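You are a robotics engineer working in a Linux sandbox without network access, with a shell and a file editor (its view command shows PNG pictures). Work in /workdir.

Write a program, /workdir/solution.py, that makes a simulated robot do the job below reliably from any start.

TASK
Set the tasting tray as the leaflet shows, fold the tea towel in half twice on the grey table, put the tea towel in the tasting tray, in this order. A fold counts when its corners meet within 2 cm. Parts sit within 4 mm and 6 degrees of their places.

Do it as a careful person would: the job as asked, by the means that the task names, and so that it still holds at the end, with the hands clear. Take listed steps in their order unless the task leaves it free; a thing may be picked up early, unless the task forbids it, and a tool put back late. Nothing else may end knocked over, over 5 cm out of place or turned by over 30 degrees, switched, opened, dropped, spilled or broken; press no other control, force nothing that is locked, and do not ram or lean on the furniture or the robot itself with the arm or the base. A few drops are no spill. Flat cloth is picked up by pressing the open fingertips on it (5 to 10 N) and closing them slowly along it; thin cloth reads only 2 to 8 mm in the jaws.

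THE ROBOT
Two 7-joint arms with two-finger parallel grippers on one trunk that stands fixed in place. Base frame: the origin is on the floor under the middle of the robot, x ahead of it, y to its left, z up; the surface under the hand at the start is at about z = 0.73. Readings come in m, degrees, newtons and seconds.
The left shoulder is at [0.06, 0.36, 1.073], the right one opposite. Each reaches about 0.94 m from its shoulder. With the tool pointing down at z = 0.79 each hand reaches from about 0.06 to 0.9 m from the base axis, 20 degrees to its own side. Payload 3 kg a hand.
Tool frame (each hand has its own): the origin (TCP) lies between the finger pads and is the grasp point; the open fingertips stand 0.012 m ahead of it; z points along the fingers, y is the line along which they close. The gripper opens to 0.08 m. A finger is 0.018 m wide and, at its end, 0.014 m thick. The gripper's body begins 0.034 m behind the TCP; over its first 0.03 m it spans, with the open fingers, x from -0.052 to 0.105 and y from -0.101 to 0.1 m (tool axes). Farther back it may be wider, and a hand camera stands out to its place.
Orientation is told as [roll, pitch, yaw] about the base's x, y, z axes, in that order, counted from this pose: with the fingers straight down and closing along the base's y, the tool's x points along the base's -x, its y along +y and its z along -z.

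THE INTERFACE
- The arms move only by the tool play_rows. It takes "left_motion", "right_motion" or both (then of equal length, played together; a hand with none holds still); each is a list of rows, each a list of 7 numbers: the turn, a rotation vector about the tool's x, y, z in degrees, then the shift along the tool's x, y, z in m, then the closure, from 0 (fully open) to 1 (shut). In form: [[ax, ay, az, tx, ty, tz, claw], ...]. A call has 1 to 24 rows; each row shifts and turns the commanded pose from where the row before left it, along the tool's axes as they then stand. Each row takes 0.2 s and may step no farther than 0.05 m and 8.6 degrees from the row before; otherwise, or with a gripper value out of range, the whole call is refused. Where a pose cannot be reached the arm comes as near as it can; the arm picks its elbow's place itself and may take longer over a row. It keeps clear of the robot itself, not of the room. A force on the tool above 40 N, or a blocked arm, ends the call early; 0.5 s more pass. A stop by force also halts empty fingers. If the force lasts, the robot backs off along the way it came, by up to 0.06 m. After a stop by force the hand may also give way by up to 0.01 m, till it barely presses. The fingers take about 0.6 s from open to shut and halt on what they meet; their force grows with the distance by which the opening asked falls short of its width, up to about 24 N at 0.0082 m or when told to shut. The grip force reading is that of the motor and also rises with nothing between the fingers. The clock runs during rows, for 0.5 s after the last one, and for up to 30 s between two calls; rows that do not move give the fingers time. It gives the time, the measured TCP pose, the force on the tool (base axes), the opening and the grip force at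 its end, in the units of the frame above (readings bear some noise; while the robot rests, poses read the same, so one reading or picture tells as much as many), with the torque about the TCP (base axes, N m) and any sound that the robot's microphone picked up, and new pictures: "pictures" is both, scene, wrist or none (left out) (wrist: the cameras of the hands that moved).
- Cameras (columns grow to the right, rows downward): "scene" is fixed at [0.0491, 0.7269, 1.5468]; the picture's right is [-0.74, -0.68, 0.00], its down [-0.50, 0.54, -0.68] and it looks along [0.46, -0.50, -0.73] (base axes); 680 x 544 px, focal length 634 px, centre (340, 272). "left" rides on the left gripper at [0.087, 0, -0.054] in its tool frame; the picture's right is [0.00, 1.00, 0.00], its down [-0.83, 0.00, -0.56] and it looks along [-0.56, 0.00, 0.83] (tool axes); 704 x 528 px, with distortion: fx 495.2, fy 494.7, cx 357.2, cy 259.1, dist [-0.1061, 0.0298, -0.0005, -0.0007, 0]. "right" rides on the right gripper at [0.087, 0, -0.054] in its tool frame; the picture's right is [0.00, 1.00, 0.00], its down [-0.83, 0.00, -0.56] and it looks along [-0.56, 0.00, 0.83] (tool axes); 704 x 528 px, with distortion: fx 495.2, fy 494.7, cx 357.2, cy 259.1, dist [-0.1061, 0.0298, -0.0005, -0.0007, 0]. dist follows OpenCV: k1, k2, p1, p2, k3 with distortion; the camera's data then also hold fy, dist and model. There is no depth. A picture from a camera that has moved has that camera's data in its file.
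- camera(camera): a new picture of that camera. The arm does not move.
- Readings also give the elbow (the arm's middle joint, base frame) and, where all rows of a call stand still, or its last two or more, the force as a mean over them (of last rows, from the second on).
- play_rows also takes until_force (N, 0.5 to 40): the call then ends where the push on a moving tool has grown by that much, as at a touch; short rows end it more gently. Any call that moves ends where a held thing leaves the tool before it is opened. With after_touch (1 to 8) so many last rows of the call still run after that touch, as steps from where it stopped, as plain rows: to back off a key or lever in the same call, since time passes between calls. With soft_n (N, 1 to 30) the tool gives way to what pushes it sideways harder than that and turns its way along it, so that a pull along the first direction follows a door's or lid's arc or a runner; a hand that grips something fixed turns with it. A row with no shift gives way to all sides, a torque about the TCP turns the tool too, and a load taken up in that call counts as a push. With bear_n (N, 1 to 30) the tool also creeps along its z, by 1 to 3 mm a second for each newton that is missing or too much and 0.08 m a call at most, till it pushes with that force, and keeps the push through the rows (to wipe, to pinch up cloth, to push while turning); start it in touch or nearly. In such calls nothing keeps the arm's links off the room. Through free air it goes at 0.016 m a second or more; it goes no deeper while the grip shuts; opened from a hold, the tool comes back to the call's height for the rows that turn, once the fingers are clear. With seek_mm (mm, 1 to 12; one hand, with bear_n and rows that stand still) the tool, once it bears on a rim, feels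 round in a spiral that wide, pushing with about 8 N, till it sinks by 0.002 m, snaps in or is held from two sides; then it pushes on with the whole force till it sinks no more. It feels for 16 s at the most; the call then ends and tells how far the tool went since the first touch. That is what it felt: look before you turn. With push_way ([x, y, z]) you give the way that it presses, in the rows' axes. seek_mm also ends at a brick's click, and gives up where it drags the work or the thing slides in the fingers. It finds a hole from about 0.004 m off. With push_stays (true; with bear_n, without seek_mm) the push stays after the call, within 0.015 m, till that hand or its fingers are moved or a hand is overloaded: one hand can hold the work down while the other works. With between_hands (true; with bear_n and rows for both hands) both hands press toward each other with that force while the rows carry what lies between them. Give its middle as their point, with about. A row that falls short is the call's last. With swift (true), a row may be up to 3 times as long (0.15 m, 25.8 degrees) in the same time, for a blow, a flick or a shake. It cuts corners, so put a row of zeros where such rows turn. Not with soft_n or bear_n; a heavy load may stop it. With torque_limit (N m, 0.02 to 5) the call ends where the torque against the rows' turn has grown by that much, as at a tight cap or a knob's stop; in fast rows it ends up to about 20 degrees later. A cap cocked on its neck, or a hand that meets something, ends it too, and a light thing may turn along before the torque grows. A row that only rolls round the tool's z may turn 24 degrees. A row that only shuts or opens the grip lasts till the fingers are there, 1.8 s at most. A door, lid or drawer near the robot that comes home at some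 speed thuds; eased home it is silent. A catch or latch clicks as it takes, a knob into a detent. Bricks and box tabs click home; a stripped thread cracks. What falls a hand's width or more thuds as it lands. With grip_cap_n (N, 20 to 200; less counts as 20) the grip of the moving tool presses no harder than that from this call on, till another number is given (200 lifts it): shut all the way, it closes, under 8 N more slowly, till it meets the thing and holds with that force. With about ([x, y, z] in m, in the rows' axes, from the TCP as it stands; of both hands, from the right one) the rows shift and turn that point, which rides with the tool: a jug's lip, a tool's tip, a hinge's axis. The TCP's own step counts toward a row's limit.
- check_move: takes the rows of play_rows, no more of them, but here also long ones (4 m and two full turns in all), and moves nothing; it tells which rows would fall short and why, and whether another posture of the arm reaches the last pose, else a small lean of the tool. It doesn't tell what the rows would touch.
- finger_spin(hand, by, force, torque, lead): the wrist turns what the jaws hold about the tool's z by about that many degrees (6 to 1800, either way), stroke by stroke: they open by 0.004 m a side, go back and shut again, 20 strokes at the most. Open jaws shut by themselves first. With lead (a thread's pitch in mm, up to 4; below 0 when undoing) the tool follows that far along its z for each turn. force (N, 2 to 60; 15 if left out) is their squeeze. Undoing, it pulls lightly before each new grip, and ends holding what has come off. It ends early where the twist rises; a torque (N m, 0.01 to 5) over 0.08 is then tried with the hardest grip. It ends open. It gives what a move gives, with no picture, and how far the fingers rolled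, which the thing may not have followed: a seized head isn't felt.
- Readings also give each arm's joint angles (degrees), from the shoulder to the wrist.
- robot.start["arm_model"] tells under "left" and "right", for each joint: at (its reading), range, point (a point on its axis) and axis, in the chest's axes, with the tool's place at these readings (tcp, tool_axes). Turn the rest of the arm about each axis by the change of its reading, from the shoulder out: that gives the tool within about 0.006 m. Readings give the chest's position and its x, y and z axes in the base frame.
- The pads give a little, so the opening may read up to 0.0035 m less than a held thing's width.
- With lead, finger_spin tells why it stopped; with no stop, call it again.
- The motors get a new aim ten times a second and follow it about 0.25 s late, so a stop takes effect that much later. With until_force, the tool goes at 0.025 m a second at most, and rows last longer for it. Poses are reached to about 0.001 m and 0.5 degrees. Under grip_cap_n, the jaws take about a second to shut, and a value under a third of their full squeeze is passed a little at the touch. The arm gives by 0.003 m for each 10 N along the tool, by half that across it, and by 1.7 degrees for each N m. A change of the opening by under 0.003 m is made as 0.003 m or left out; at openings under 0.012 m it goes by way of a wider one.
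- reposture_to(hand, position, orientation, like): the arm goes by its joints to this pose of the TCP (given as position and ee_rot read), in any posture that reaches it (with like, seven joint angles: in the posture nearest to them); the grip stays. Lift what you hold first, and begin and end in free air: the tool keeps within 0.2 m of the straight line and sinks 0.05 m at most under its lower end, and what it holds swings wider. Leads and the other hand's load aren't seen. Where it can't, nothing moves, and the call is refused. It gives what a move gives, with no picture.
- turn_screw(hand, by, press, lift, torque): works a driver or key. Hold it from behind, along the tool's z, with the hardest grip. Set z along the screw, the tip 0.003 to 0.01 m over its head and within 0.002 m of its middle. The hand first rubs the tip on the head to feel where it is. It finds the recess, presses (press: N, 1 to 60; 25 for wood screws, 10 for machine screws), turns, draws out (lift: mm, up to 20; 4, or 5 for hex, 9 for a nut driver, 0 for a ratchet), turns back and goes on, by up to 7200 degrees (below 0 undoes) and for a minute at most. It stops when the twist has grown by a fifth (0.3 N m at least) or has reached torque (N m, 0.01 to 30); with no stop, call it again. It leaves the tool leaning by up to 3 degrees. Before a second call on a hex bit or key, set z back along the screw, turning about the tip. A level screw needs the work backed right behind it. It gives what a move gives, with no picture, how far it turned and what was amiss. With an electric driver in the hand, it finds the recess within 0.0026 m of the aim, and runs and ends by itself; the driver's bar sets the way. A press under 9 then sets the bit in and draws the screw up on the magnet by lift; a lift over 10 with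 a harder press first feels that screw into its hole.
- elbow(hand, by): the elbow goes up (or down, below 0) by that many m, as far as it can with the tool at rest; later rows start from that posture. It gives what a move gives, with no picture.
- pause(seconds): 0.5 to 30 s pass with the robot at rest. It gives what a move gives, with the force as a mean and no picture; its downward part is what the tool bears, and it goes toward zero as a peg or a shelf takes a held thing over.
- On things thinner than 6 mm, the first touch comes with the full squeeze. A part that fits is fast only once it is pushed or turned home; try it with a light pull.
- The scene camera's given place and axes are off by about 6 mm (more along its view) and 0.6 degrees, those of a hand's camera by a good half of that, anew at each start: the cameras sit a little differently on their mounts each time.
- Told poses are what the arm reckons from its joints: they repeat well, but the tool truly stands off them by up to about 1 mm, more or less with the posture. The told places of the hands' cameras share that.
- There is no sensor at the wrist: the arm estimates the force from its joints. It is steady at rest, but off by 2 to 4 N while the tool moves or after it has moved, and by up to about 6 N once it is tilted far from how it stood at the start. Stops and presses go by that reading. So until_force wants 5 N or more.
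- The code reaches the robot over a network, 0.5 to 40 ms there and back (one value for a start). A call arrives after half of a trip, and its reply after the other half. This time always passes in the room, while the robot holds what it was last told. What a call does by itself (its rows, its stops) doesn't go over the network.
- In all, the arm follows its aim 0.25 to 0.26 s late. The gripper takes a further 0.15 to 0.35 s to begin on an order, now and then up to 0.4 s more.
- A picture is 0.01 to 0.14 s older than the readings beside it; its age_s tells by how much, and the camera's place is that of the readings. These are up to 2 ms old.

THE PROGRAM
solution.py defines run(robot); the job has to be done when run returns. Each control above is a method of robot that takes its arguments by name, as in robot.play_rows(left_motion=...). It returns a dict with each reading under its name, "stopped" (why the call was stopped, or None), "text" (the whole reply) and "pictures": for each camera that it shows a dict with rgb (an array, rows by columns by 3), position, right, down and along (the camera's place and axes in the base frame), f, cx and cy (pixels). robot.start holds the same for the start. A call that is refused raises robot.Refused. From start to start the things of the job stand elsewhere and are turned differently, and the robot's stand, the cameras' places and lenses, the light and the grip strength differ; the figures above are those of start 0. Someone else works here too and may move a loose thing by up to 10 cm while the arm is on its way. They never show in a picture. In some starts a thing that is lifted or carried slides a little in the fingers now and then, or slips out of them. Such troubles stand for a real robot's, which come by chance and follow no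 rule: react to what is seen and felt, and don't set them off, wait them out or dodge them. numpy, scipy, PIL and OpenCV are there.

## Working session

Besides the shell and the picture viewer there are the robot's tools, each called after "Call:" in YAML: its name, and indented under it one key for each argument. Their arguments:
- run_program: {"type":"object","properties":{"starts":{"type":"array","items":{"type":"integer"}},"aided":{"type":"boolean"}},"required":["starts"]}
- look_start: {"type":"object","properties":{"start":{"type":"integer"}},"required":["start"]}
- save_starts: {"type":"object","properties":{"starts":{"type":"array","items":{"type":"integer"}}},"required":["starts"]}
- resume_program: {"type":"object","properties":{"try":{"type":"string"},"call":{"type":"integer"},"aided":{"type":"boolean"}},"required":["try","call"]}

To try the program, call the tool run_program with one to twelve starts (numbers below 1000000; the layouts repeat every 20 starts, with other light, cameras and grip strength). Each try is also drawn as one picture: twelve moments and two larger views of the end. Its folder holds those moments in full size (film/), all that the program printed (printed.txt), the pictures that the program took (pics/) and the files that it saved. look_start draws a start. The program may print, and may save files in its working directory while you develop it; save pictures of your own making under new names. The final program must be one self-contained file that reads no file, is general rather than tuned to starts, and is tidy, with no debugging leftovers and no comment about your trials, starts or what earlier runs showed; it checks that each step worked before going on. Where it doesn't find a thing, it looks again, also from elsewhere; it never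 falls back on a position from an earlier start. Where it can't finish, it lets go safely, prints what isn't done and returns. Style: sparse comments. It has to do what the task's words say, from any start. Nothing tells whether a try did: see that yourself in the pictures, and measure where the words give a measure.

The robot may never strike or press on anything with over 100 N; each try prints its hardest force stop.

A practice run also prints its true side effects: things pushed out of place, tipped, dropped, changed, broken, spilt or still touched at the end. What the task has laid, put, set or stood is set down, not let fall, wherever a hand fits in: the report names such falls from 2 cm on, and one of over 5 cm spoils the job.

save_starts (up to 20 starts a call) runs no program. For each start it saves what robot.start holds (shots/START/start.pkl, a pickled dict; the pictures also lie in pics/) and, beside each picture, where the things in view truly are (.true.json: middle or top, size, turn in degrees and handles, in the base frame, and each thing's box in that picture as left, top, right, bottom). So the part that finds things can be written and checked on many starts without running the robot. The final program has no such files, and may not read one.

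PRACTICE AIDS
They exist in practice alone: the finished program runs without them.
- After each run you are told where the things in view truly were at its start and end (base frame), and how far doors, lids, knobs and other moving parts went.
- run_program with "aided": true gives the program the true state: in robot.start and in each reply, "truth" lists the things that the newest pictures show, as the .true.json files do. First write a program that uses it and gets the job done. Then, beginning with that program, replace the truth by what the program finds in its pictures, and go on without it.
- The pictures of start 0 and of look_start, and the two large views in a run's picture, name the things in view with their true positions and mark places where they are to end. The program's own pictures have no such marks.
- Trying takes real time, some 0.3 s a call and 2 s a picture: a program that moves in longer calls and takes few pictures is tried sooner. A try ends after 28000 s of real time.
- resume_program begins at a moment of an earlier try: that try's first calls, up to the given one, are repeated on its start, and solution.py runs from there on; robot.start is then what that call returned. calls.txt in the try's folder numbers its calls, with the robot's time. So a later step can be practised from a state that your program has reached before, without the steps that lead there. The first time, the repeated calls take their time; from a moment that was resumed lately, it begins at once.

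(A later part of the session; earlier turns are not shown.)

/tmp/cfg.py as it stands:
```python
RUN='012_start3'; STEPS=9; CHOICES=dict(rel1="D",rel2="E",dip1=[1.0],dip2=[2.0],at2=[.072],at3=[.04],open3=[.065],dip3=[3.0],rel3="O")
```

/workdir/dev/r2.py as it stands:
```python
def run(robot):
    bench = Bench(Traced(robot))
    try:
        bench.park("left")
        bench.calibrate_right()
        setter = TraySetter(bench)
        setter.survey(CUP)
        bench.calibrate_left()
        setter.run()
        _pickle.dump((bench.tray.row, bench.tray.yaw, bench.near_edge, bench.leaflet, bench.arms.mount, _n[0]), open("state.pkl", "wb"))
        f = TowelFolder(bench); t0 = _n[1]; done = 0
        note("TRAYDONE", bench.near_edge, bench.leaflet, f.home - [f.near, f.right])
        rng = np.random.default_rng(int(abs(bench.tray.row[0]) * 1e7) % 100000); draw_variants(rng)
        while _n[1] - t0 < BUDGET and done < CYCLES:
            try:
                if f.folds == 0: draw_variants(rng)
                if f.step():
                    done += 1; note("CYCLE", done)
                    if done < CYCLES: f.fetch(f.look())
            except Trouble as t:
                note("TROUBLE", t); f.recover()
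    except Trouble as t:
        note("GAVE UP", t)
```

```bash
cd /workdir; cat src/00_head.py src/30_arms.py
```

```text
"""Set the tasting tray, fold the tea towel in half twice and put it in the tray."""
from dataclasses import dataclass
from itertools import permutations

import cv2
import numpy as np
from scipy import ndimage
from scipy.optimize import least_squares
from scipy.spatial.transform import Rotation

TABLE = 0.73
HANDS = ("left", "right")
SHOULDER = {"left": np.array([0.06, 0.36, 1.073]), "right": np.array([0.06, -0.36, 1.073])}
PARK = {"left": np.array([0.42, 0.45, 1.1]), "right": np.array([0.42, -0.42, 1.1])}
LENS = np.array([0.087, 0.0, -0.054])
LENS_AXIS = np.array([-0.56, 0.0, 0.83])
UP = np.array([0.0, 0.0, 1.0])


class Trouble(Exception):
    """A step did not work; it may be tried again."""


def unit(v):
    v = np.asarray(v, float)
    return v / max(np.linalg.norm(v), 1e-9)


def dist(a, b):
    return float(np.linalg.norm(np.asarray(a)[:2] - np.asarray(b)[:2]))


def at(xy, height=0.0):
    """The point at this height over the table."""
    return np.array([xy[0], xy[1], TABLE + height])


def heading(v):
    return float(np.degrees(np.arctan2(v[1], v[0])))


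def way(degrees):
    return np.array([np.cos(np.radians(degrees)), np.sin(np.radians(degrees))])


def wrap(degrees):
    return (degrees + 180) % 360 - 180


def spin(degrees):
    return Rotation.from_euler("z", degrees, degrees=True).as_matrix()


def tool(yaw=0.0, pitch=0.0, roll=0.0):
    return Rotation.from_euler("xyz", [roll, pitch, yaw], degrees=True).as_matrix() @ np.diag([-1.0, 1.0, -1.0])


def frame(point, axes):
    return np.r_[np.c_[axes, point], [[0, 0, 0, 1]]]


def carried(matrix, points):
    return points @ matrix[:3, :3].T + matrix[:3, 3]


def ramp(value, low, high):
    return np.clip((value - low) / (high - low), 0, 1)


def block(x, y, z, step=0.008):
    """Points that fill a box."""
    axes = [np.linspace(a, b, int(np.ceil(abs(b - a) / step)) + 1) for a, b in (x, y, z)]
    return np.stack(np.meshgrid(*axes), -1).reshape(-1, 3)


# ---------------------------------------------------------------- the arms

def hand_points(width):
    """The hand with its camera, in the tool's axes."""
    tip = block((-0.009, 0.009), (width / 2, width / 2 + 0.014), (-0.005, 0.012))
    root = block((-0.012, 0.012), (width / 2 + 0.008, width / 2 + 0.026), (-0.034, -0.014))
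    return np.r_[tip, root, tip * [1, -1, 1], root * [1, -1, 1],
                 block((-0.026, 0.026), (-0.103, 0.103), (-0.034, -0.034)),
                 block((-0.03, 0.03), (-0.103, 0.103), (-0.11, -0.07), 0.04),
                 block((-0.053, -0.026), (-0.019, 0.019), (-0.08, -0.043), 0.013),
                 block((0.072, 0.112), (-0.016, 0.016), (-0.08, -0.044), 0.014),
                 block((0.03, 0.07), (0, 0), (-0.07, -0.07), 0.02),
                 block((-0.05, 0.05), (-0.05, 0.05), (-0.26, -0.11), 0.05)]


def strain(hand, point, axes):
    """0 where the arm stands easily, over 1 where it cannot stand."""
    reach = point - 0.207 * axes[:, 2] - SHOULDER[hand]
    outward = unit(reach - axes[:, 2] * (reach @ axes[:, 2]))
    span = np.linalg.norm(reach - 0.088 * outward)
    twist = np.degrees(np.arctan2(np.cross(-axes[:, 0], outward) @ axes[:, 2], -axes[:, 0] @ outward))
    inward = twist if hand == "right" else -twist
    return max(0.0, (0.29 - span) / 0.075, (span - 0.64) / 0.07, (-inward - 85) / 28, (inward - 120) / 50)


def between(a, b, t):
    turn = Rotation.from_matrix(a[1].T @ b[1]).as_rotvec()
    return a[0] + (b[0] - a[0]) * t, a[1] @ Rotation.from_rotvec(turn * t).as_matrix()


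class Arms:
    def __init__(self, robot):
        self.robot, self.now = robot, robot.start
        self.opening = {h: 0.08 if self.width(h) > 0.07 else 0.0 for h in HANDS}
        self.mount = {h: np.zeros(6) for h in HANDS}
        self.lens = {h: np.linalg.inv(frame(*self.pose(h))) @ camera_frame(self.now["pictures"][h]) for h in HANDS}

    def point(self, hand):
        return np.array(self.now[hand + "_position"], float)

    def axes(self, hand):
        roll, pitch, yaw = self.now[hand + "_ee_rot"]
        return tool(yaw, pitch, roll)

    def pose(self, hand):
        return self.point(hand), self.axes(hand)

    def width(self, hand):
        return self.now[hand + "_gripper_width"]

    def force(self, hand):
        return np.array(self.now[hand + "_contact_force"], float)

    def look(self, hand):
        picture = self.robot.camera(camera=hand)["pictures"][hand]
        return View(picture, self.lens[hand], self.width(hand), self.mount[hand])

    def play(self, rows, **options):
        """Play rows for each hand; returns why they stopped early, if they did."""
        for k in range(0, len(next(iter(rows.values()))), 24):
            motions = {hand + "_motion": some[k:k + 24] for hand, some in rows.items()}
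            self.now = self.robot.play_rows(pictures="none", **motions, **options)
            if self.now["stopped"]:
                return self.now["stopped"]
        return None

    def follow(self, paths, step=0.04, **options):
        """Lead each hand through its (point, axes) poses, in step with the other."""
        last = {hand: self.pose(hand) for hand in paths}
        rows = {hand: [] for hand in paths}
        for goals in zip(*paths.values()):
            legs = {hand: (last[hand], (np.asarray(p, float), axes)) for hand, (p, axes) in zip(paths, goals)}
            count = int(np.ceil(max(max(np.linalg.norm(b[0] - a[0]) / step, 1e-3,
                                        np.degrees(Rotation.from_matrix(a[1].T @ b[1]).magnitude()) / 8)
                                    for a, b in legs.values())))
            for hand, leg in legs.items():
                for k in range(count):
                    (p, axes), (q, turned) = between(*leg, k / count), between(*leg, (k + 1) / count)
                    turn = Rotation.from_matrix(axes.T @ turned).as_rotvec(degrees=True)
                    rows[hand].append([*turn.tolist(), *((q - p) @ axes).tolist(), 1 - self.opening[hand] / 0.08])
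                last[hand] = leg[1]
        return self.play(rows, **options)

    def move(self, hand, point, axes=None, step=0.04, **options):
        return self.follow({hand: [(point, self.axes(hand) if axes is None else axes)]}, step, **options)

    def shift(self, hands, by, step=0.04, **options):
        return self.follow({h: [(self.point(h) + by, self.axes(h))] for h in hands}, step, **options)

    def settle(self, hand, point, axes, step=0.02):
        for _ in range(3):
            stopped = self.move(hand, point, axes, step)
            if stopped or np.linalg.norm(self.point(hand) - point) < 0.0007:
                return stopped
        return None

    def grip(self, hands, opening, rows=1, **options):
        steps = {}
        for hand in hands:
            widths = np.linspace(min(self.width(hand), 0.08), opening, rows + 1)[1:]
            steps[hand] = [[0.0] * 6 + [float(np.clip(1 - w / 0.08, 0, 1))] for w in widths]
            self.opening[hand] = opening
        return self.play(steps, **options)

    def wait(self, seconds):
        self.now = self.robot.pause(seconds=seconds)

    def untangle(self, hand):
        """Near its limits an arm swings the elbow out and keeps it there; bring it back in free air."""
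        joints = self.now[hand + "_joint angles"]
        if abs(joints[2]) > 60 or abs(joints[0]) > 90:
            try:
                self.now = self.robot.reposture_to(hand=hand, position=PARK[hand].tolist(), orientation=[0, 0, 0],
                                                   like=[0, -20, 0, 140, 0, 60, 0])
            except self.robot.Refused:
                pass


class Bench:
    """What is known of the table, and how to move over it."""

    def __init__(self, robot):
        self.arms = Arms(robot)
        self.tray = None
        self.near_edge = None
        self.leaflet = None
        self.loose = {}
        self.seated = []

    def foot_of(self, part):
        return at(self.tray.pocket(part.pocket), part.seat) if part in self.seated else self.loose.get(part)

    def leaflet_x(self, y):
        return self.leaflet[0] + self.leaflet[1] * y

    def room(self, points, without=()):
        """The least gap between these points and the things on the table."""
        height, gaps = points[:, 2] - TABLE, [np.ones(len(points))]
        for part in LEAFLET_ORDER:
            foot = self.foot_of(part)
            if foot is not None and part not in without:
                gaps.append(np.maximum(np.linalg.norm(points[:, :2] - foot[:2], axis=1) - part.radius,
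                                       points[:, 2] - foot[2] - part.height))
        if self.tray and "tray" not in without:
            local = self.tray.local(points)
            gaps.append(np.maximum(self.tray.gap(points), height - np.where(local[:, 0] > 0.04, WALL, DECK)))
        if self.leaflet and self.tray:
            before = (self.leaflet_x(points[:, 1]) + 0.5 * height - points[:, 0]) * 0.89 - 0.004
            gaps.append(np.max([before, height - 0.27, 0.11 - self.tray.local(points)[:, 1]], axis=0))
        return float(np.min(gaps))

    def travel(self, hand, point, axes, load=None, without=(), margin=0.012, step=0.04):
        """Go up, across and down, as low as clears everything; it ends higher if there is no room."""
        arms = self.arms
        body = hand_points(max(arms.width(hand), arms.opening[hand]))
        body = body if load is None else np.r_[body, load]
        point = np.array(point, float)
        while self.room(body @ axes.T + point, without) < min(margin, 0.008) and point[2] < 1.12:
            point[2] += 0.004
        start, goal = arms.pose(hand), (point, axes)
        detours = [0.0] if load is None or dist(start[0], point) < 0.1 else [0.0, 0.05, 0.1]
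        sideways = np.cross(UP, unit((point - start[0]) * [1, 1, 0])) * np.sign(start[0][1] - point[1])
        long_way = abs(heading(-start[1][:, 0]) - heading(-axes[:, 0])) > 180

        def route(level, detour):
            a, b = ((np.r_[p[:2], max(p[2], level)], r) for p, r in (start, goal))
            if long_way:
                return [a, ((a[0] + b[0]) / 2, tool()), b]
            return [a] + [(p + detour * sideways, r) for p, r in (between(a, b, t) for t in (0.3, 0.8)) if detour] + [b]

        def clear(poses):
            for a, b in zip(poses, poses[1:]):
                turn = np.degrees(Rotation.from_matrix(a[1].T @ b[1]).magnitude())
                for t in np.linspace(0, 1, int(max(dist(a[0], b[0]) / 0.012, turn / 6)) + 2):
                    p, r = between(a, b, t)
                    if self.room(body @ r.T + p, without) <= margin:
                        return False
            return True

        routes = (route(level, d) for level in np.arange(min(start[0][2], point[2]), 1.12, 0.01) for d in detours)
        path = next(filter(clear, routes), route(1.12, 0.0))
        path = ([path[0]] * 2 if path[0][0][2] > start[0][2] + 0.002 else []) + path[1:]
        path += [path[-1], goal] if path[-1][0][2] > point[2] + 0.002 else []
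        stopped = arms.follow({hand: path}, step)
        if stopped or np.linalg.norm(arms.point(hand) - point) > 0.012:
            raise Trouble(f"the {hand} hand did not arrive ({stopped})")

    def park(self, hand):
        self.travel(hand, PARK[hand], tool())
        self.arms.untangle(hand)

    def viewpoint(self, hand, target, distance, yaw=0.0, pitch=30.0):
        """A pose with the target in the middle of the hand's picture."""
        def cost(pose, change):
            tight = ramp(self.room(hand_points(0.08) @ pose[1].T + pose[0]), 0.03, 0.0)
            return change + 3 * strain(hand, *pose) ** 2 + 9 * tight

        options = []
        for turn in (0, -20, 20):
            for lean in range(-15, 56, 5):
                axes = tool(yaw + turn, lean)
                pose = (target - axes @ (LENS + distance * LENS_AXIS), axes)
                options.append((cost(pose, abs(lean - pitch) / 30 + abs(turn) / 30), pose))
        return min(options, key=lambda o: o[0])[1]

    def look_at(self, hand, target, distance, yaw=0.0, pitch=30.0):
        self.arms.opening[hand] = 0.08
        self.travel(hand, *self.viewpoint(hand, target, distance, yaw, pitch), margin=0.025, step=0.048)
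        return self.arms.look(hand)

    def find_tray(self):
        places = [(0.5, -0.33), (0.42, -0.42), (0.62, -0.3), (0.4, -0.15), (0.6, -0.55), (0.55, 0.0), (0.45, -0.65)]
        for xy in ([self.tray.row] if self.tray else []) + places:
            view = self.look_at("right", at(xy), 0.48)
            score, tray = spot_tray(view, Grid.around(xy, 0.36, 0.001), self.seated)
            note("tray", round(score, 2), tray)
            if score > 0.5:
                self.tray = tray
                return view
        raise Trouble("the tray was not found")

    def note_borders(self, view):
        low = self.tray.spot(0, 0.12) - [0.22, 0]
        edge, leaflet = spot_borders(view, Grid(low, low + [0.7, 0.55], 0.001))
        self.near_edge, self.leaflet = edge or self.near_edge, leaflet or self.leaflet

    def calibrate(self, hand, views, marks_in, layout, slack):
        """Fit the camera's offset on its mount; marks_in(view) gives the points of the layout that a view shows."""
        mount = self.arms.mount[hand]
        counts = {}
        for depth in (0.0, -0.005, 0.005, -0.01, 0.01):
            mount[:] = [0, 0, depth, 0, 0, 0]
            counts[depth] = sum(len(marks_in(view)) for view in views)
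            if counts[depth] >= 2.5 * len(views):
                break
        mount[2] = max(counts, key=counts.get)
        for _ in range(2):
            marks = [marks_in(view) for view in views]
            if sum(len(m) > 1 for m in marks) < len(views) - 1:
                return False
            fitted, misfit = fit_mount(list(zip(views, marks)), mount, layout, slack)
            note("mount", hand, np.round(fitted * 1e3, 1), round(misfit, 2), [len(m) for m in marks], counts)
            if misfit > 1.5:
                return False
            mount[:] = fitted
        return True

    def calibrate_right(self):
        """On the tray's pockets."""
        for _ in range(3):
            views = [self.find_tray()]
            views += [self.look_at("right", at(self.tray.row, DECK), distance, yaw, 15)
                      for yaw, distance in ((75, 0.24), (-75, 0.24), (0, 0.2))]
            layout = {k: at(self.tray.pocket(k), DECK) for k in range(3)}
            if self.calibrate("right", views, lambda view: fit_pockets(view, self.tray)[1], layout, 0.05):
                self.tray = fit_pockets(views[-1], self.tray)[0] or self.tray
                return
        raise Trouble("the views of the tray do not agree")

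    def calibrate_left(self):
        """On the loose parts, whose places the right hand's camera has given."""
        self.park("right")
        known = {part: foot + UP * part.face[0][0] for part, foot in self.loose.items()}
        target = np.mean(sorted(known.values(), key=lambda p: dist(p, SHOULDER["left"]))[:3], axis=0)
        views = [self.look_at("left", target, distance, yaw, 15) for yaw, distance in ((0, 0.42), (-100, 0.27), (-30, 0.25))]

        def marks_in(view):
            feet = {part: fit_part(view, part, foot) for part, foot in self.loose.items() if view.sees(known[part])}
            return {part: foot + UP * part.face[0][0] for part, foot in feet.items()
                    if foot is not None and dist(foot, known[part]) < 0.025}

        self.calibrate("left", views, marks_in, known, 0.002)
        self.park("left")
```

```bash
cd /workdir; cat src/40_tray.py
```

```text
# ---------------------------------------------------------------- setting the tray

SEARCH = [np.zeros(2)] + [r * way(a) for r, first in ((0.0016, 0), (0.003, 30)) for a in range(first, 360, 60)]


def part_points(part):
    return outline([(h, part.radius) for h in (0, part.height / 2, part.height)], count=12)[0]


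def grasp_pose(part, foot, yaw, lean):
    """The tool's pose with its pads on the upper end of the part."""
    axes = tool(yaw, lean)
    height = part.tips + 0.012 * np.cos(np.radians(lean)) + 0.008 * abs(np.sin(np.radians(lean)))
    middle = min(height - 0.003, (part.tips + part.height) / 2)
    return foot + UP * middle + axes[:, 2] * (height - middle) / axes[2, 2], axes


class Hold:
    """Where a part sits in the fingers. Its edges, as seen right after gripping, tell if it slides or swings."""

    def __init__(self, part, hand, view, foot):
        self.part, self.hand = part, hand
        self.points, self.tangents = outline(part.face + part.sides, heading(view.place - foot), 55, 60)
        self.down = -view.hand[2, :3]
        self.seat = np.linalg.inv(view.hand) @ frame(foot, np.eye(3))
        self.seat[1, 3] = 0
        nudges = [frame([x, y, 0], np.eye(3)) @ self.seat for x, y in block((-0.003, 0.003), (-0.003, 0.003), (0, 0), 0.0004)[:, :2]]
        sharpness = self.profiles(view, nudges)[..., 4:9].max(-1).mean(-1)
        self.seat[1, 3] = nudges[sharpness.argmax()][1, 3]
        self.first, self.slide = self.seat, 0.0
        self.edges = self.profiles(view, [self.seat])[0]
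        self.edges -= self.edges.mean(-1, keepdims=True)

    def profiles(self, view, seats):
        """For each seat and each circle of the part, the mean edge strength across it."""
        poses = view.hand @ np.array(seats)
        uv, ahead = (view.project(p @ poses[:, :3, :3].transpose(0, 2, 1) + poses[:, None, :3, 3])
                     for p in (self.points, self.points + 0.0005 * self.tangents))
        normal = (ahead - uv)[..., ::-1] * [1, -1] / (np.linalg.norm(ahead - uv, axis=-1, keepdims=True) + 1e-9)
        across = sample(view.log, uv[:, :, None] + normal[:, :, None] * np.linspace(-8.5, 8.5, 14)[:, None])
        slope = np.linalg.norm(np.diff(across, axis=2), axis=-1)
        return (slope / (slope + 0.06)).reshape(len(seats), len(self.part.face + self.part.sides), -1, 13).mean(2)

    def moved(self, slide, swing):
        return frame(slide * self.down, Rotation.from_euler("y", swing, degrees=True).as_matrix()) @ self.first

    def best(self, view, slides, swings, circles):
        trials = [(slide, swing) for slide in slides for swing in swings]
        now, then = self.profiles(view, [self.moved(*t) for t in trials])[:, :circles], self.edges[:circles]
        now -= now.mean(-1, keepdims=True)
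        power = (then ** 2).sum()
        match = (now * then).sum((1, 2)) / np.sqrt(power * np.maximum((now ** 2).sum((1, 2)), 0.5 * power))
        return float(match.max()), trials[match.argmax()]

    def update(self, view):
        """Follow a slide by the upper circles, as the foot may be hidden; returns whether the part hangs straight."""
        upper = sum(height > 0.005 for height, _ in self.part.face + self.part.sides)
        still = self.best(view, self.slide + np.array([-0.0003, 0, 0.0003]), [0], upper)[0]
        slid, (slide, _) = self.best(view, np.arange(-0.01, 0.02, 0.0003), [0], upper)
        note("   hold", round(still, 2), round(slid, 2), round(slide * 1e3, 1))
        if max(still, slid) < 0.6:
            swung, motion = self.best(view, np.arange(-0.003, 0.012, 0.0006), np.arange(-30, 30.1, 1.2), None)
            note("   swung", round(swung, 2), round(motion[0] * 1e3, 1), round(motion[1], 1))
            if swung > 0.8:
                self.seat = self.moved(*motion)
                return abs(motion[1]) < 3
        if slid > still + 0.15:
            self.slide = slide
        self.seat = self.moved(self.slide, 0)
        return max(still, slid) > 0.4

    def load(self, slack=0.0):
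        points = carried(self.seat, part_points(self.part))
        return np.r_[points, points + slack * self.down]

    def pose_for(self, foot, yaw):
        """The tool's pose that stands the part upright on this point."""
        upright = self.seat[:3, :3].T
        axes = spin(yaw - heading(upright[:, 1]) + 90) @ upright
        return foot - axes @ self.seat[:3, 3], axes

    def mask(self, view):
        corners = view.project(carried(view.hand, self.load() * 1.05), True)
        cv2.fillConvexPoly(view.free, cv2.convexHull(corners.astype(np.int32)), 0)


class TraySetter:
    def __init__(self, bench):
        self.bench, self.arms = bench, bench.arms
        self.hold = None

    def goal(self, part):
        return at(self.bench.tray.pocket(part.pocket), part.seat)

    def survey(self, wanted):
        """Look over the table until the wanted part is found."""
        bench = self.bench
        spots = [(0.12, 0.27), (0.08, 0.33), (0.14, 0.05), (0.1, 0.48), (0.0, 0.2), (0.22, 0.25), (0.1, -0.15)]
        views = []
        bench.loose.pop(wanted, None)
        for k, spot in enumerate(spots):
            views.append(bench.look_at("right", at(bench.tray.spot(*spot)), 0.5, 12 * (k % 2), 30 - 18 * (k % 2)))
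            bench.note_borders(views[-1])
            self.note_parts(views)
            missing = [p for p in LEAFLET_ORDER if bench.foot_of(p) is None]
            if bench.leaflet and wanted not in missing and (not missing or k >= 3):
                return
        if wanted not in bench.loose:
            raise Trouble(f"the {wanted.name} was not found")

    def note_parts(self, views):
        bench = self.bench
        grid = Grid(bench.tray.row - [0.2, 0.3], bench.tray.row + [0.42, 0.7], 0.001)
        taken = [bench.foot_of(p) for p in bench.seated]
        found = {}
        for part in LEAFLET_ORDER:
            if part in bench.seated:
                continue
            for score, xy in spot_part(views[-1], part, grid, count=4):
                if score > (0.55 if part.colour in (is_grey, is_green) else 0.3) and all(dist(xy, t) > 0.028 for t in taken):
                    if part.colour is is_grey and CUP not in bench.seated:
                        score = self.agreement(views, part, xy)
                    found[part] = max(found.get(part, (0.35, None)), (score, xy), key=lambda f: f[0])
        bench.loose.update({part: at(xy) for part, (_, xy) in found.items() if xy is not None})
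        note("  parts", {p.name: (round(s, 2), None if xy is None else xy.round(3).tolist()) for p, (s, xy) in found.items()})

    @staticmethod
    def agreement(views, part, xy):
        """Cup and basket have the same rim. It coincides between views only at its true height, and the cup's is white."""
        feet = [(view, fit_part(view, part, at(xy))) for view in views if view.sees(at(xy, part.height))]
        feet = [(view, foot) for view, foot in feet if foot is not None and dist(foot, xy) < 0.02]
        if len(feet) < 2 or (min(whiteness(view, part, foot) for view, foot in feet) > 0.27) != (part is CUP):
            return 0.0
        return float(ramp(np.median([dist(foot, xy) for _, foot in feet[:-1]]), 0.006, 0.001))

    def inspect(self, part, foot):
        """Where the part stands near this place, seen aslant and from above, and whether it stands level."""
        views = [self.bench.look_at("right", foot + UP * part.height, 0.19, 0, pitch) for pitch in (0, 34)]
        foot = locate(views, part, foot)
        note("  inspect", part.name, None if foot is None else (((foot - self.goal(part)) * 1e3).round(1), [round(fit_level(v, part.face, foot)[1], 2) for v in views]), self.arms.robot.truth[TRUE[part.name]]["tilt"])
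        return foot, foot is not None and fit_level(views[0], part.face, foot, give=0.003)[1] > 0.72

    def stance(self, hand, part, foot, lean, width, without):
        """The best turn of the hand at this place: (cost, yaw)."""
        body, options = hand_points(width), []
        for yaw in range(-100, 101, 10):
            point, axes = grasp_pose(part, foot, yaw, lean)
            gap = self.bench.room(body @ axes.T + point, without)
            effort = max(strain(hand, point, axes), strain(hand, point + 0.07 * UP, axes))
            options.append((ramp(gap, 0.016, 0.004) + 10 * ramp(gap, 0.004, -0.02) + effort ** 2
                            + 10 * ramp(effort, 0.85, 1.2) + abs(yaw) / 300, yaw))
        return min(options)

    def plan(self, hand, part, goal):
        """(cost, lean, yaw to take it, yaw to put it down); the lean stays, so the part stays upright."""
        foot, options = self.bench.loose[part], []
        stack = [part, part.under, part.under and part.under.under]
        for lean in (0, 10, -10, 18, -18, 26):
            take = self.stance(hand, part, foot, lean, min(part.grip + 0.022, 0.08), stack if foot[2] > TABLE + 0.02 else [part])
            put = self.stance(hand, part, goal, lean, part.grip + 0.012, stack)
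            options.append((take[0] + put[0] + abs(lean) / 40, lean, take[1], put[1]))
        return min(options)

    def take(self, hand, part, lean, yaw):
        bench, arms = self.bench, self.arms
        arms.opening[hand] = min(part.grip + 0.022, 0.08)
        place = bench.loose[part]
        point, axes = grasp_pose(part, place, yaw, lean)
        bench.travel(hand, point + 0.075 * UP, axes, margin=0.02)
        view = arms.look(hand)
        foot = fit_part(view, part, place)
        if foot is None or dist(foot, place) > 0.012:
            raise Trouble(f"the {part.name} is not where it was")
        if part is CUP and whiteness(view, part, foot) < 0.2:
            raise Trouble("this is not the cup")
        point = grasp_pose(part, foot, yaw, lean)[0]
        stopped = arms.move(hand, np.r_[point[:2], foot[2] + part.height + 0.022], axes, 0.025)
        score, xy = spot_part(arms.look(hand), part, Grid.around(foot, 0.04, 0.0007), foot[2] - TABLE, 1)[0]
        if stopped or score < 0.15 or dist(xy, foot) > 0.005:
            raise Trouble(f"the {part.name} has moved")
        if arms.move(hand, point, axes, 0.005, until_force=12) or arms.settle(hand, point, axes):
            raise Trouble(f"the fingers met something at the {part.name}")
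        arms.grip([hand], 0.0)
        hold = Hold(part, hand, arms.look(hand), foot)
        note("  grip", arms.width(hand), (hold.seat[:3, 3] * 1e3).round(1))
        if abs(arms.width(hand) - part.grip) > 0.004:
            raise Trouble(f"the {part.name} is not well in the fingers")
        del bench.loose[part]
        self.hold = hold

    def holding(self):
        return self.hold and abs(self.arms.width(self.hold.hand) - self.hold.part.grip) < 0.005

    def check(self, straight=True):
        if not self.holding():
            raise Trouble(f"the {self.hold.part.name} slipped out")
        view = self.arms.look(self.hold.hand)
        if not self.hold.update(view) and straight:
            raise Trouble(f"the {self.hold.part.name} has turned in the fingers")
        self.hold.mask(view)
        return view

    def carry(self, foot, yaw):
        hold = self.hold
        self.bench.travel(hold.hand, *hold.pose_for(foot, yaw), hold.load(0.008), margin=0.006, step=0.03)

    def sight(self, view, part):
        """The middle of the opening that the part goes into."""
        tray = self.bench.tray
        if part.under:
            foot = fit_part(view, part.under, self.goal(part.under))
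        else:
            radius = POCKETS[part.pocket][1]
            grid = Grid.around(tray.pocket(part.pocket), radius + 0.016, 0.0007)
            rgb, valid = view.chart(grid, DECK)
            (score, index), = peaks(ring_score(edge_field(np.log(rgb + 8), valid, 0.8), [radius], grid.cell), 1, 1)
            foot, share = fit_level(view, [(DECK, radius)], at(grid.xy(index)))
            foot = foot if score > 0.25 and share > 0.5 else None
        if foot is None:
            raise Trouble(f"the place for the {part.name} was not seen")
        note("  sight", ((foot[:2] - tray.pocket(part.pocket)) * 1e3).round(1))
        tray.row = tray.row + foot[:2] - tray.pocket(part.pocket)
        return foot[:2]

    def insert(self, xy, yaw):
        """Try the aim, then a ring round it, until the part sinks in."""
        arms, hold = self.arms, self.hold
        part, hand = hold.part, hold.hand
        self.bench.travel(hand, *hold.pose_for(at(xy, part.entry + 0.014), yaw), hold.load(), margin=0.002, step=0.025)
        for offset in SEARCH:
            self.check()
            above, axes = hold.pose_for(at(xy + offset, part.entry + 0.003), yaw)
            if arms.settle(hand, above, axes, 0.01):
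                break
            free = arms.force(hand)[2]
            arms.move(hand, above - 0.007 * UP, axes, 0.0025)
            note("  probe", (offset * 1e3).round(1), round((above[2] - arms.point(hand)[2] - 0.003) * 1e3, 1), arms.force(hand))
            if above[2] - arms.point(hand)[2] > 0.0053 and arms.force(hand)[2] - free < 7:
                home = np.r_[arms.point(hand)[:2], above[2] - 0.003 - part.entry + part.seat]
                if arms.point(hand)[2] > home[2] + 0.008:
                    arms.move(hand, home + 0.004 * UP, axes, 0.005, until_force=12)
                arms.move(hand, home, axes, 0.002, until_force=9)
                note("  home", round((arms.point(hand)[2] - home[2]) * 1e3, 1), arms.force(hand))
                slide = hold.slide
                self.check(straight=False)
                if arms.point(hand)[2] - (hold.slide - slide) < home[2] + min(0.009, part.entry - part.seat - 0.002):
                    return
            arms.move(hand, np.r_[arms.point(hand)[:2], above[2] + 0.002], axes, 0.008)
        raise Trouble(f"the {part.name} does not go in")

    def release(self):
        hand, self.hold = self.hold.hand, None
        self.arms.grip([hand], min(self.arms.width(hand) + 0.012, 0.08))
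        self.arms.shift([hand], 0.05 * UP, 0.02)

    def free_spot(self, hand):
        """Bare table beside the tray, in easy reach."""
        bench = self.bench
        spots = [at(bench.tray.spot(ahead, left)) for ahead in np.arange(0, 0.25, 0.03) for left in np.arange(0.17, 0.34, 0.03)]
        return max(spots, key=lambda p: min(bench.room(p[None]), 0.07)
                   - 0.05 * max(strain(h, p + 0.06 * UP, tool()) for h in {hand, "right"}))

    def put_down(self, spot, yaw):
        hold = self.hold
        self.arms.shift([hold.hand], 0.015 * UP, 0.015)
        self.carry(spot + 0.016 * UP, yaw)
        self.check(straight=False)
        self.arms.move(hold.hand, *hold.pose_for(spot + 0.006 * UP, yaw), step=0.003, until_force=9)
        self.arms.move(hold.hand, *hold.pose_for(spot - 0.002 * UP, yaw), step=0.003, until_force=9)
        self.bench.loose[hold.part] = spot
        self.release()

    def set_part(self, part):
        bench = self.bench
        cost, lean, take_yaw, put_yaw = self.plan("right", part, self.goal(part))
        note(" plan", part.name, round(cost, 2), lean, take_yaw, put_yaw)
        if cost > 3:
            spot = self.free_spot("left")
            other = self.plan("left", part, spot)
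            if other[0] < cost - 1:
                bench.park("right")
                self.take("left", part, *other[1:3])
                self.put_down(spot, other[3])
                bench.park("left")
                return
        self.take("right", part, lean, take_yaw)
        aside = way(put_yaw) * (2 * part.radius - 0.005)
        self.arms.shift(["right"], 0.016 * UP, 0.008)
        self.carry(at(self.goal(part)[:2] + aside, max(part.entry + 0.018, WALL + 0.016)), put_yaw)
        self.insert(self.sight(self.check(), part), put_yaw)
        self.release()
        bench.loose[part] = self.goal(part)

    def recover(self):
        """Set down what is held, get the hands clear and find the tray again."""
        bench, arms = self.bench, self.arms
        if self.holding():
            hand = self.hold.hand
            try:
                self.put_down(self.free_spot(hand), heading(arms.axes(hand)[:, 1]) - 90)
            except Trouble:
                if self.holding():
                    raise
        if self.hold:
            point, goal = arms.point(self.hold.hand), self.goal(self.hold.part)
            bench.loose[self.hold.part], self.hold = goal if dist(point, goal) < 0.03 else at(point), None
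        for hand in HANDS:
            if arms.point(hand)[2] < TABLE + 0.16:
                arms.grip([hand], min(arms.width(hand) + 0.012, 0.08))
                arms.shift([hand], 0.08 * UP, 0.02)
        bench.park("left")
        bench.find_tray()

    def find(self, part):
        """Bring the part's place up to date; returns whether it sits where it belongs."""
        bench = self.bench
        for surveyed in (False, True):
            if part in bench.loose and bench.tray.gap(bench.loose[part]) < 0:
                foot, level = self.inspect(part, bench.loose[part])
                if foot is not None:
                    bench.loose[part] = foot
                    return level and dist(foot, self.goal(part)) < 0.006 and abs(foot[2] - self.goal(part)[2]) < 0.004
            if not surveyed:
                self.survey(part)
        return False

    def recheck(self):
        """Whatever no longer shows in its place counts as loose again."""
        bench = self.bench
        view = bench.find_tray()
        for part in (CUP_LID, TIMER, CADDY_LID):
            foot = fit_part(view, part, self.goal(part))
            if foot is None or dist(foot, self.goal(part)) > 0.005:
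                bench.seated.remove(part)
                bench.loose[part] = self.goal(part)

    def run(self):
        bench = self.bench
        for rechecks in range(3):
            for part in LEAFLET_ORDER:
                for _ in range(8):
                    try:
                        if part in bench.seated:
                            break
                        if self.find(part):
                            del bench.loose[part]
                            bench.seated.append(part)
                        else:
                            self.set_part(part)
                    except Trouble as trouble:
                        note("TROUBLE", trouble, self.arms.robot.truth.get(TRUE[part.name]))
                        self.recover()
                if part not in bench.seated:
                    raise Trouble(f"the {part.name} could not be set")
            if rechecks < 2:
                self.recheck()
            if not bench.loose:
                return
```

```bash
cd /workdir; echo 'BUDGET=600; CYCLES=2; CHOICES=dict(rel1="A", rel2="A", dip1=[0,0,1], dip2=[0,0,1], dip3=[0,0,1], at2=[.072], at3=[.04], open3=[.065], rel3="P")' > /tmp/cfg.py; ./mk dev/dbg.py dev/r2.py /tmp/cfg.py; nproc
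```

```text
2
```

Call:
run_program:
  starts: [11,16,17,9,13,3]
  aided: true

```text
start 11: the program ran to its end; ended at 849 s after 460 calls; force stops 6, the hardest at 40 N; side effects: none; picture: runs/043_start11/film.png
truly, at the start (base frame, m): tasting cup middle [0.281, -0.102, 0.763], turned -152.0 degrees; infuser basket middle [0.488, -0.138, 0.757], turned 121.0 degrees; cup lid middle [0.531, 0.077, 0.743], turned -125.0 degrees; sand timer middle [0.563, -0.105, 0.772], turned -10.0 degrees; leaf caddy middle [0.389, -0.101, 0.753], turned -117.0 degrees; caddy lid middle [0.45, -0.015, 0.742], turned 41.0 degrees; tea towel middle [0.442, 0.195, 0.749], its own corners [[0.313, 0.163, 0.731], [0.407, 0.144, 0.731], [0.556, 0.292, 0.731], [0.484, 0.206, 0.755]], 19% lying open; grey table top [0.53, 0.015, 0.73], turned -90.0 degrees; tasting tray top [0.493, -0.315, 0.736], turned -90.0 degrees; tasting tray middle [0.445, -0.315, 0.744], turned -90.0 degrees; tasting tray leaflet middle [0.72, 0.02, 0.863], turned -91.0 degrees
truly, at the end (base frame, m): tea towel middle [0.323, 0.217, 0.735], its own corners [[0.447, 0.127, 0.731], [0.289, -0.007, 0.731], [0.484, 0.351, 0.731], [0.227, 0.445, 0.748]], 57% lying open; grey table top [0.53, 0.015, 0.73], turned -90.0 degrees; tasting tray top [0.493, -0.315, 0.736], turned -90.0 degrees; tasting tray middle [0.445, -0.315, 0.744], turned -90.0 degrees

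start 16: the program ran to its end; ended at 813 s after 453 calls; force stops 1, the hardest at 40 N; side effects: none; picture: runs/043_start16/film.png
truly, at the start (base frame, m): tasting cup middle [0.611, -0.022, 0.763], turned -112.0 degrees; infuser basket middle [0.639, -0.155, 0.757], turned 88.0 degrees; cup lid middle [0.737, -0.21, 0.743], turned 174.0 degrees; sand timer middle [0.731, -0.034, 0.772], turned 45.0 degrees; leaf caddy middle [0.529, -0.06, 0.753], turned -123.0 degrees; caddy lid middle [0.523, -0.197, 0.742], turned 136.0 degrees; tea towel middle [0.662, 0.213, 0.751], its own corners [[0.523, 0.188, 0.748], [0.612, 0.166, 0.731], [0.805, 0.265, 0.731], [0.673, 0.159, 0.755]], 22% lying open; grey table top [0.78, -0.035, 0.73], turned -90.0 degrees; tasting tray top [0.743, -0.365, 0.736], turned -90.0 degrees; tasting tray middle [0.695, -0.365, 0.744], turned -90.0 degrees
truly, at the end (base frame, m): tasting cup middle [0.558, -0.299, 0.769], turned -112.0 degrees; infuser basket middle [0.558, -0.299, 0.787], turned 88.0 degrees; cup lid middle [0.558, -0.3, 0.821], turned -126.0 degrees; sand timer middle [0.559, -0.373, 0.778], turned -34.0 degrees; leaf caddy middle [0.558, -0.438, 0.759], turned -173.0 degrees; caddy lid middle [0.558, -0.438, 0.787], turned -123.0 degrees; tea towel middle [0.631, 0.127, 0.735], its own corners [[0.749, -0.096, 0.743], [0.508, -0.061, 0.731], [0.5, 0.326, 0.738], [0.743, 0.337, 0.745]], 83% lying open; grey table top [0.78, -0.035, 0.73], turned -90.0 degrees; tasting tray top [0.743, -0.365, 0.736], turned -90.0 degrees; tasting tray middle [0.695, -0.365, 0.744], turned -90.0 degrees

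start 17: the program ran to its end; ended at 1010 s after 578 calls; force stops 3, the hardest at 44 N; side effects: none; picture: runs/043_start17/film.png
truly, at the start (base frame, m): tasting cup middle [0.728, -0.27, 0.763], turned 113.0 degrees; infuser basket middle [0.469, -0.266, 0.757], turned -10.0 degrees; cup lid middle [0.725, -0.087, 0.743], turned -25.0 degrees; sand timer middle [0.573, -0.185, 0.772], turned -70.0 degrees; leaf caddy middle [0.747, -0.176, 0.753], turned 86.0 degrees; caddy lid middle [0.641, -0.157, 0.742], turned 106.0 degrees; tea towel middle [0.658, 0.12, 0.751], its own corners [[0.522, 0.078, 0.731], [0.619, 0.044, 0.731], [0.758, 0.236, 0.731], [0.691, 0.115, 0.773]], 19% lying open; grey table top [0.73, -0.135, 0.73], turned -90.0 degrees; tasting tray top [0.693, -0.465, 0.736], turned -90.0 degrees; tasting tray middle [0.645, -0.465, 0.744], turned -90.0 degrees
truly, at the end (base frame, m): tasting cup middle [0.507, -0.397, 0.769], turned 113.0 degrees; infuser basket middle [0.505, -0.398, 0.787], turned -10.0 degrees; cup lid middle [0.506, -0.398, 0.821], turned 10.0 degrees; sand timer middle [0.507, -0.47, 0.778], turned -150.0 degrees; leaf caddy middle [0.507, -0.535, 0.759], turned 36.0 degrees; caddy lid middle [0.508, -0.535, 0.787], turned 176.0 degrees; tea towel middle [0.582, 0.171, 0.742], its own corners [[0.558, 0.104, 0.775], [0.572, 0.337, 0.743], [0.513, 0.083, 0.731], [0.62, 0.029, 0.731]], 31% lying open; grey table top [0.73, -0.135, 0.73], turned -90.0 degrees; tasting tray top [0.692, -0.463, 0.736], turned -90.0 degrees; tasting tray middle [0.644, -0.463, 0.744], turned -90.0 degrees

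start 9: the program ran to its end; ended at 861 s after 464 calls; force stops 5, the hardest at 40 N; side effects: none; picture: runs/043_start9/film.png
truly, at the start (base frame, m): tasting cup middle [0.57, -0.104, 0.763], turned 75.0 degrees; infuser basket middle [0.368, -0.138, 0.757], turned -12.0 degrees; cup lid middle [0.446, 0.068, 0.743], turned 147.0 degrees; sand timer middle [0.343, -0.036, 0.772], turned -84.0 degrees; leaf caddy middle [0.499, -0.022, 0.753], turned -93.0 degrees; caddy lid middle [0.552, 0.068, 0.742], turned -178.0 degrees; tea towel middle [0.487, 0.257, 0.752], its own corners [[0.349, 0.224, 0.731], [0.447, 0.19, 0.731], [0.59, 0.345, 0.731], [0.565, 0.367, 0.731]], 20% lying open; grey table top [0.58, 0.015, 0.73], turned -90.0 degrees; tasting tray top [0.543, -0.315, 0.736], turned -90.0 degrees; tasting tray middle [0.495, -0.315, 0.744], turned -90.0 degrees; tasting tray leaflet middle [0.774, 0.026, 0.863], turned -91.0 degrees
truly, at the end (base frame, m): tasting cup middle [0.357, -0.249, 0.769], turned 75.0 degrees; leaf caddy middle [0.359, -0.387, 0.759], turned -143.0 degrees; tea towel middle [0.37, 0.217, 0.736], its own corners [[0.322, -0.001, 0.756], [0.502, 0.089, 0.742], [0.316, 0.475, 0.737], [0.494, 0.315, 0.752]], 53% lying open; grey table top [0.58, 0.015, 0.73], turned -90.0 degrees; tasting tray middle [0.495, -0.315, 0.744], turned -90.0 degrees

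start 13: the program ran to its end; ended at 856 s after 496 calls; force stops 0; side effects: none; picture: runs/043_start13/film.png
truly, at the start (base frame, m): tasting cup middle [0.458, -0.245, 0.763], turned -105.0 degrees; infuser basket middle [0.634, -0.314, 0.757], turned -176.0 degrees; cup lid middle [0.48, -0.127, 0.743], turned 46.0 degrees; sand timer middle [0.566, -0.193, 0.772], turned -79.0 degrees; leaf caddy middle [0.663, -0.226, 0.753], turned -167.0 degrees; caddy lid middle [0.694, -0.091, 0.742], turned 133.0 degrees; tea towel middle [0.547, 0.088, 0.75], its own corners [[0.422, 0.097, 0.731], [0.505, 0.045, 0.731], [0.7, 0.125, 0.731], [0.571, 0.022, 0.735]], 19% lying open; grey table top [0.68, -0.135, 0.73], turned -90.0 degrees; tasting tray top [0.643, -0.465, 0.736], turned -90.0 degrees; tasting tray middle [0.595, -0.465, 0.744], turned -90.0 degrees
truly, at the end (base frame, m): tea towel middle [0.471, 0.085, 0.741], its own corners [[0.413, -0.095, 0.732], [0.406, -0.126, 0.754], [0.619, 0.226, 0.731], [0.406, 0.287, 0.731]], 51% lying open; grey table top [0.68, -0.135, 0.73], turned -90.0 degrees; tasting tray middle [0.595, -0.465, 0.744], turned -90.0 degrees

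start 3: the program ran to its end; ended at 825 s after 454 calls; force stops 1, the hardest at 40 N; side effects: none; picture: runs/043_start3/film.png
truly, at the start (base frame, m): tasting cup middle [0.478, -0.13, 0.763], turned -100.0 degrees; infuser basket middle [0.587, -0.091, 0.757], turned 41.0 degrees; cup lid middle [0.709, 0.056, 0.743], turned 77.0 degrees; sand timer middle [0.71, -0.126, 0.772], turned -134.0 degrees; leaf caddy middle [0.485, -0.044, 0.753], turned -141.0 degrees; caddy lid middle [0.51, 0.06, 0.742], turned -75.0 degrees; tea towel middle [0.586, 0.281, 0.752], its own corners [[0.465, 0.27, 0.732], [0.576, 0.24, 0.731], [0.716, 0.368, 0.732], [0.685, 0.277, 0.766]], 19% lying open; grey table top [0.68, 0.015, 0.73], turned -90.0 degrees; tasting tray top [0.643, -0.315, 0.736], turned -90.0 degrees; tasting tray middle [0.595, -0.315, 0.744], turned -90.0 degrees; tasting tray leaflet middle [0.868, 0.018, 0.863], turned -90.0 degrees
truly, at the end (base frame, m): tasting cup middle [0.458, -0.248, 0.769], turned -121.0 degrees; infuser basket middle [0.458, -0.248, 0.787], turned 40.0 degrees; cup lid middle [0.458, -0.248, 0.821], turned 65.0 degrees; sand timer middle [0.457, -0.323, 0.778], turned -54.0 degrees; leaf caddy middle [0.458, -0.387, 0.759], turned 168.0 degrees; caddy lid middle [0.458, -0.388, 0.787], turned -6.0 degrees; tea towel middle [0.483, 0.139, 0.735], its own corners [[0.551, 0.386, 0.731], [0.44, 0.312, 0.741], [0.422, -0.102, 0.736], [0.634, -0.052, 0.731]], 68% lying open; grey table top [0.68, 0.015, 0.73], turned -90.0 degrees; tasting tray top [0.643, -0.315, 0.736], turned -90.0 degrees; tasting tray middle [0.595, -0.315, 0.744], turned -90.0 degrees
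```

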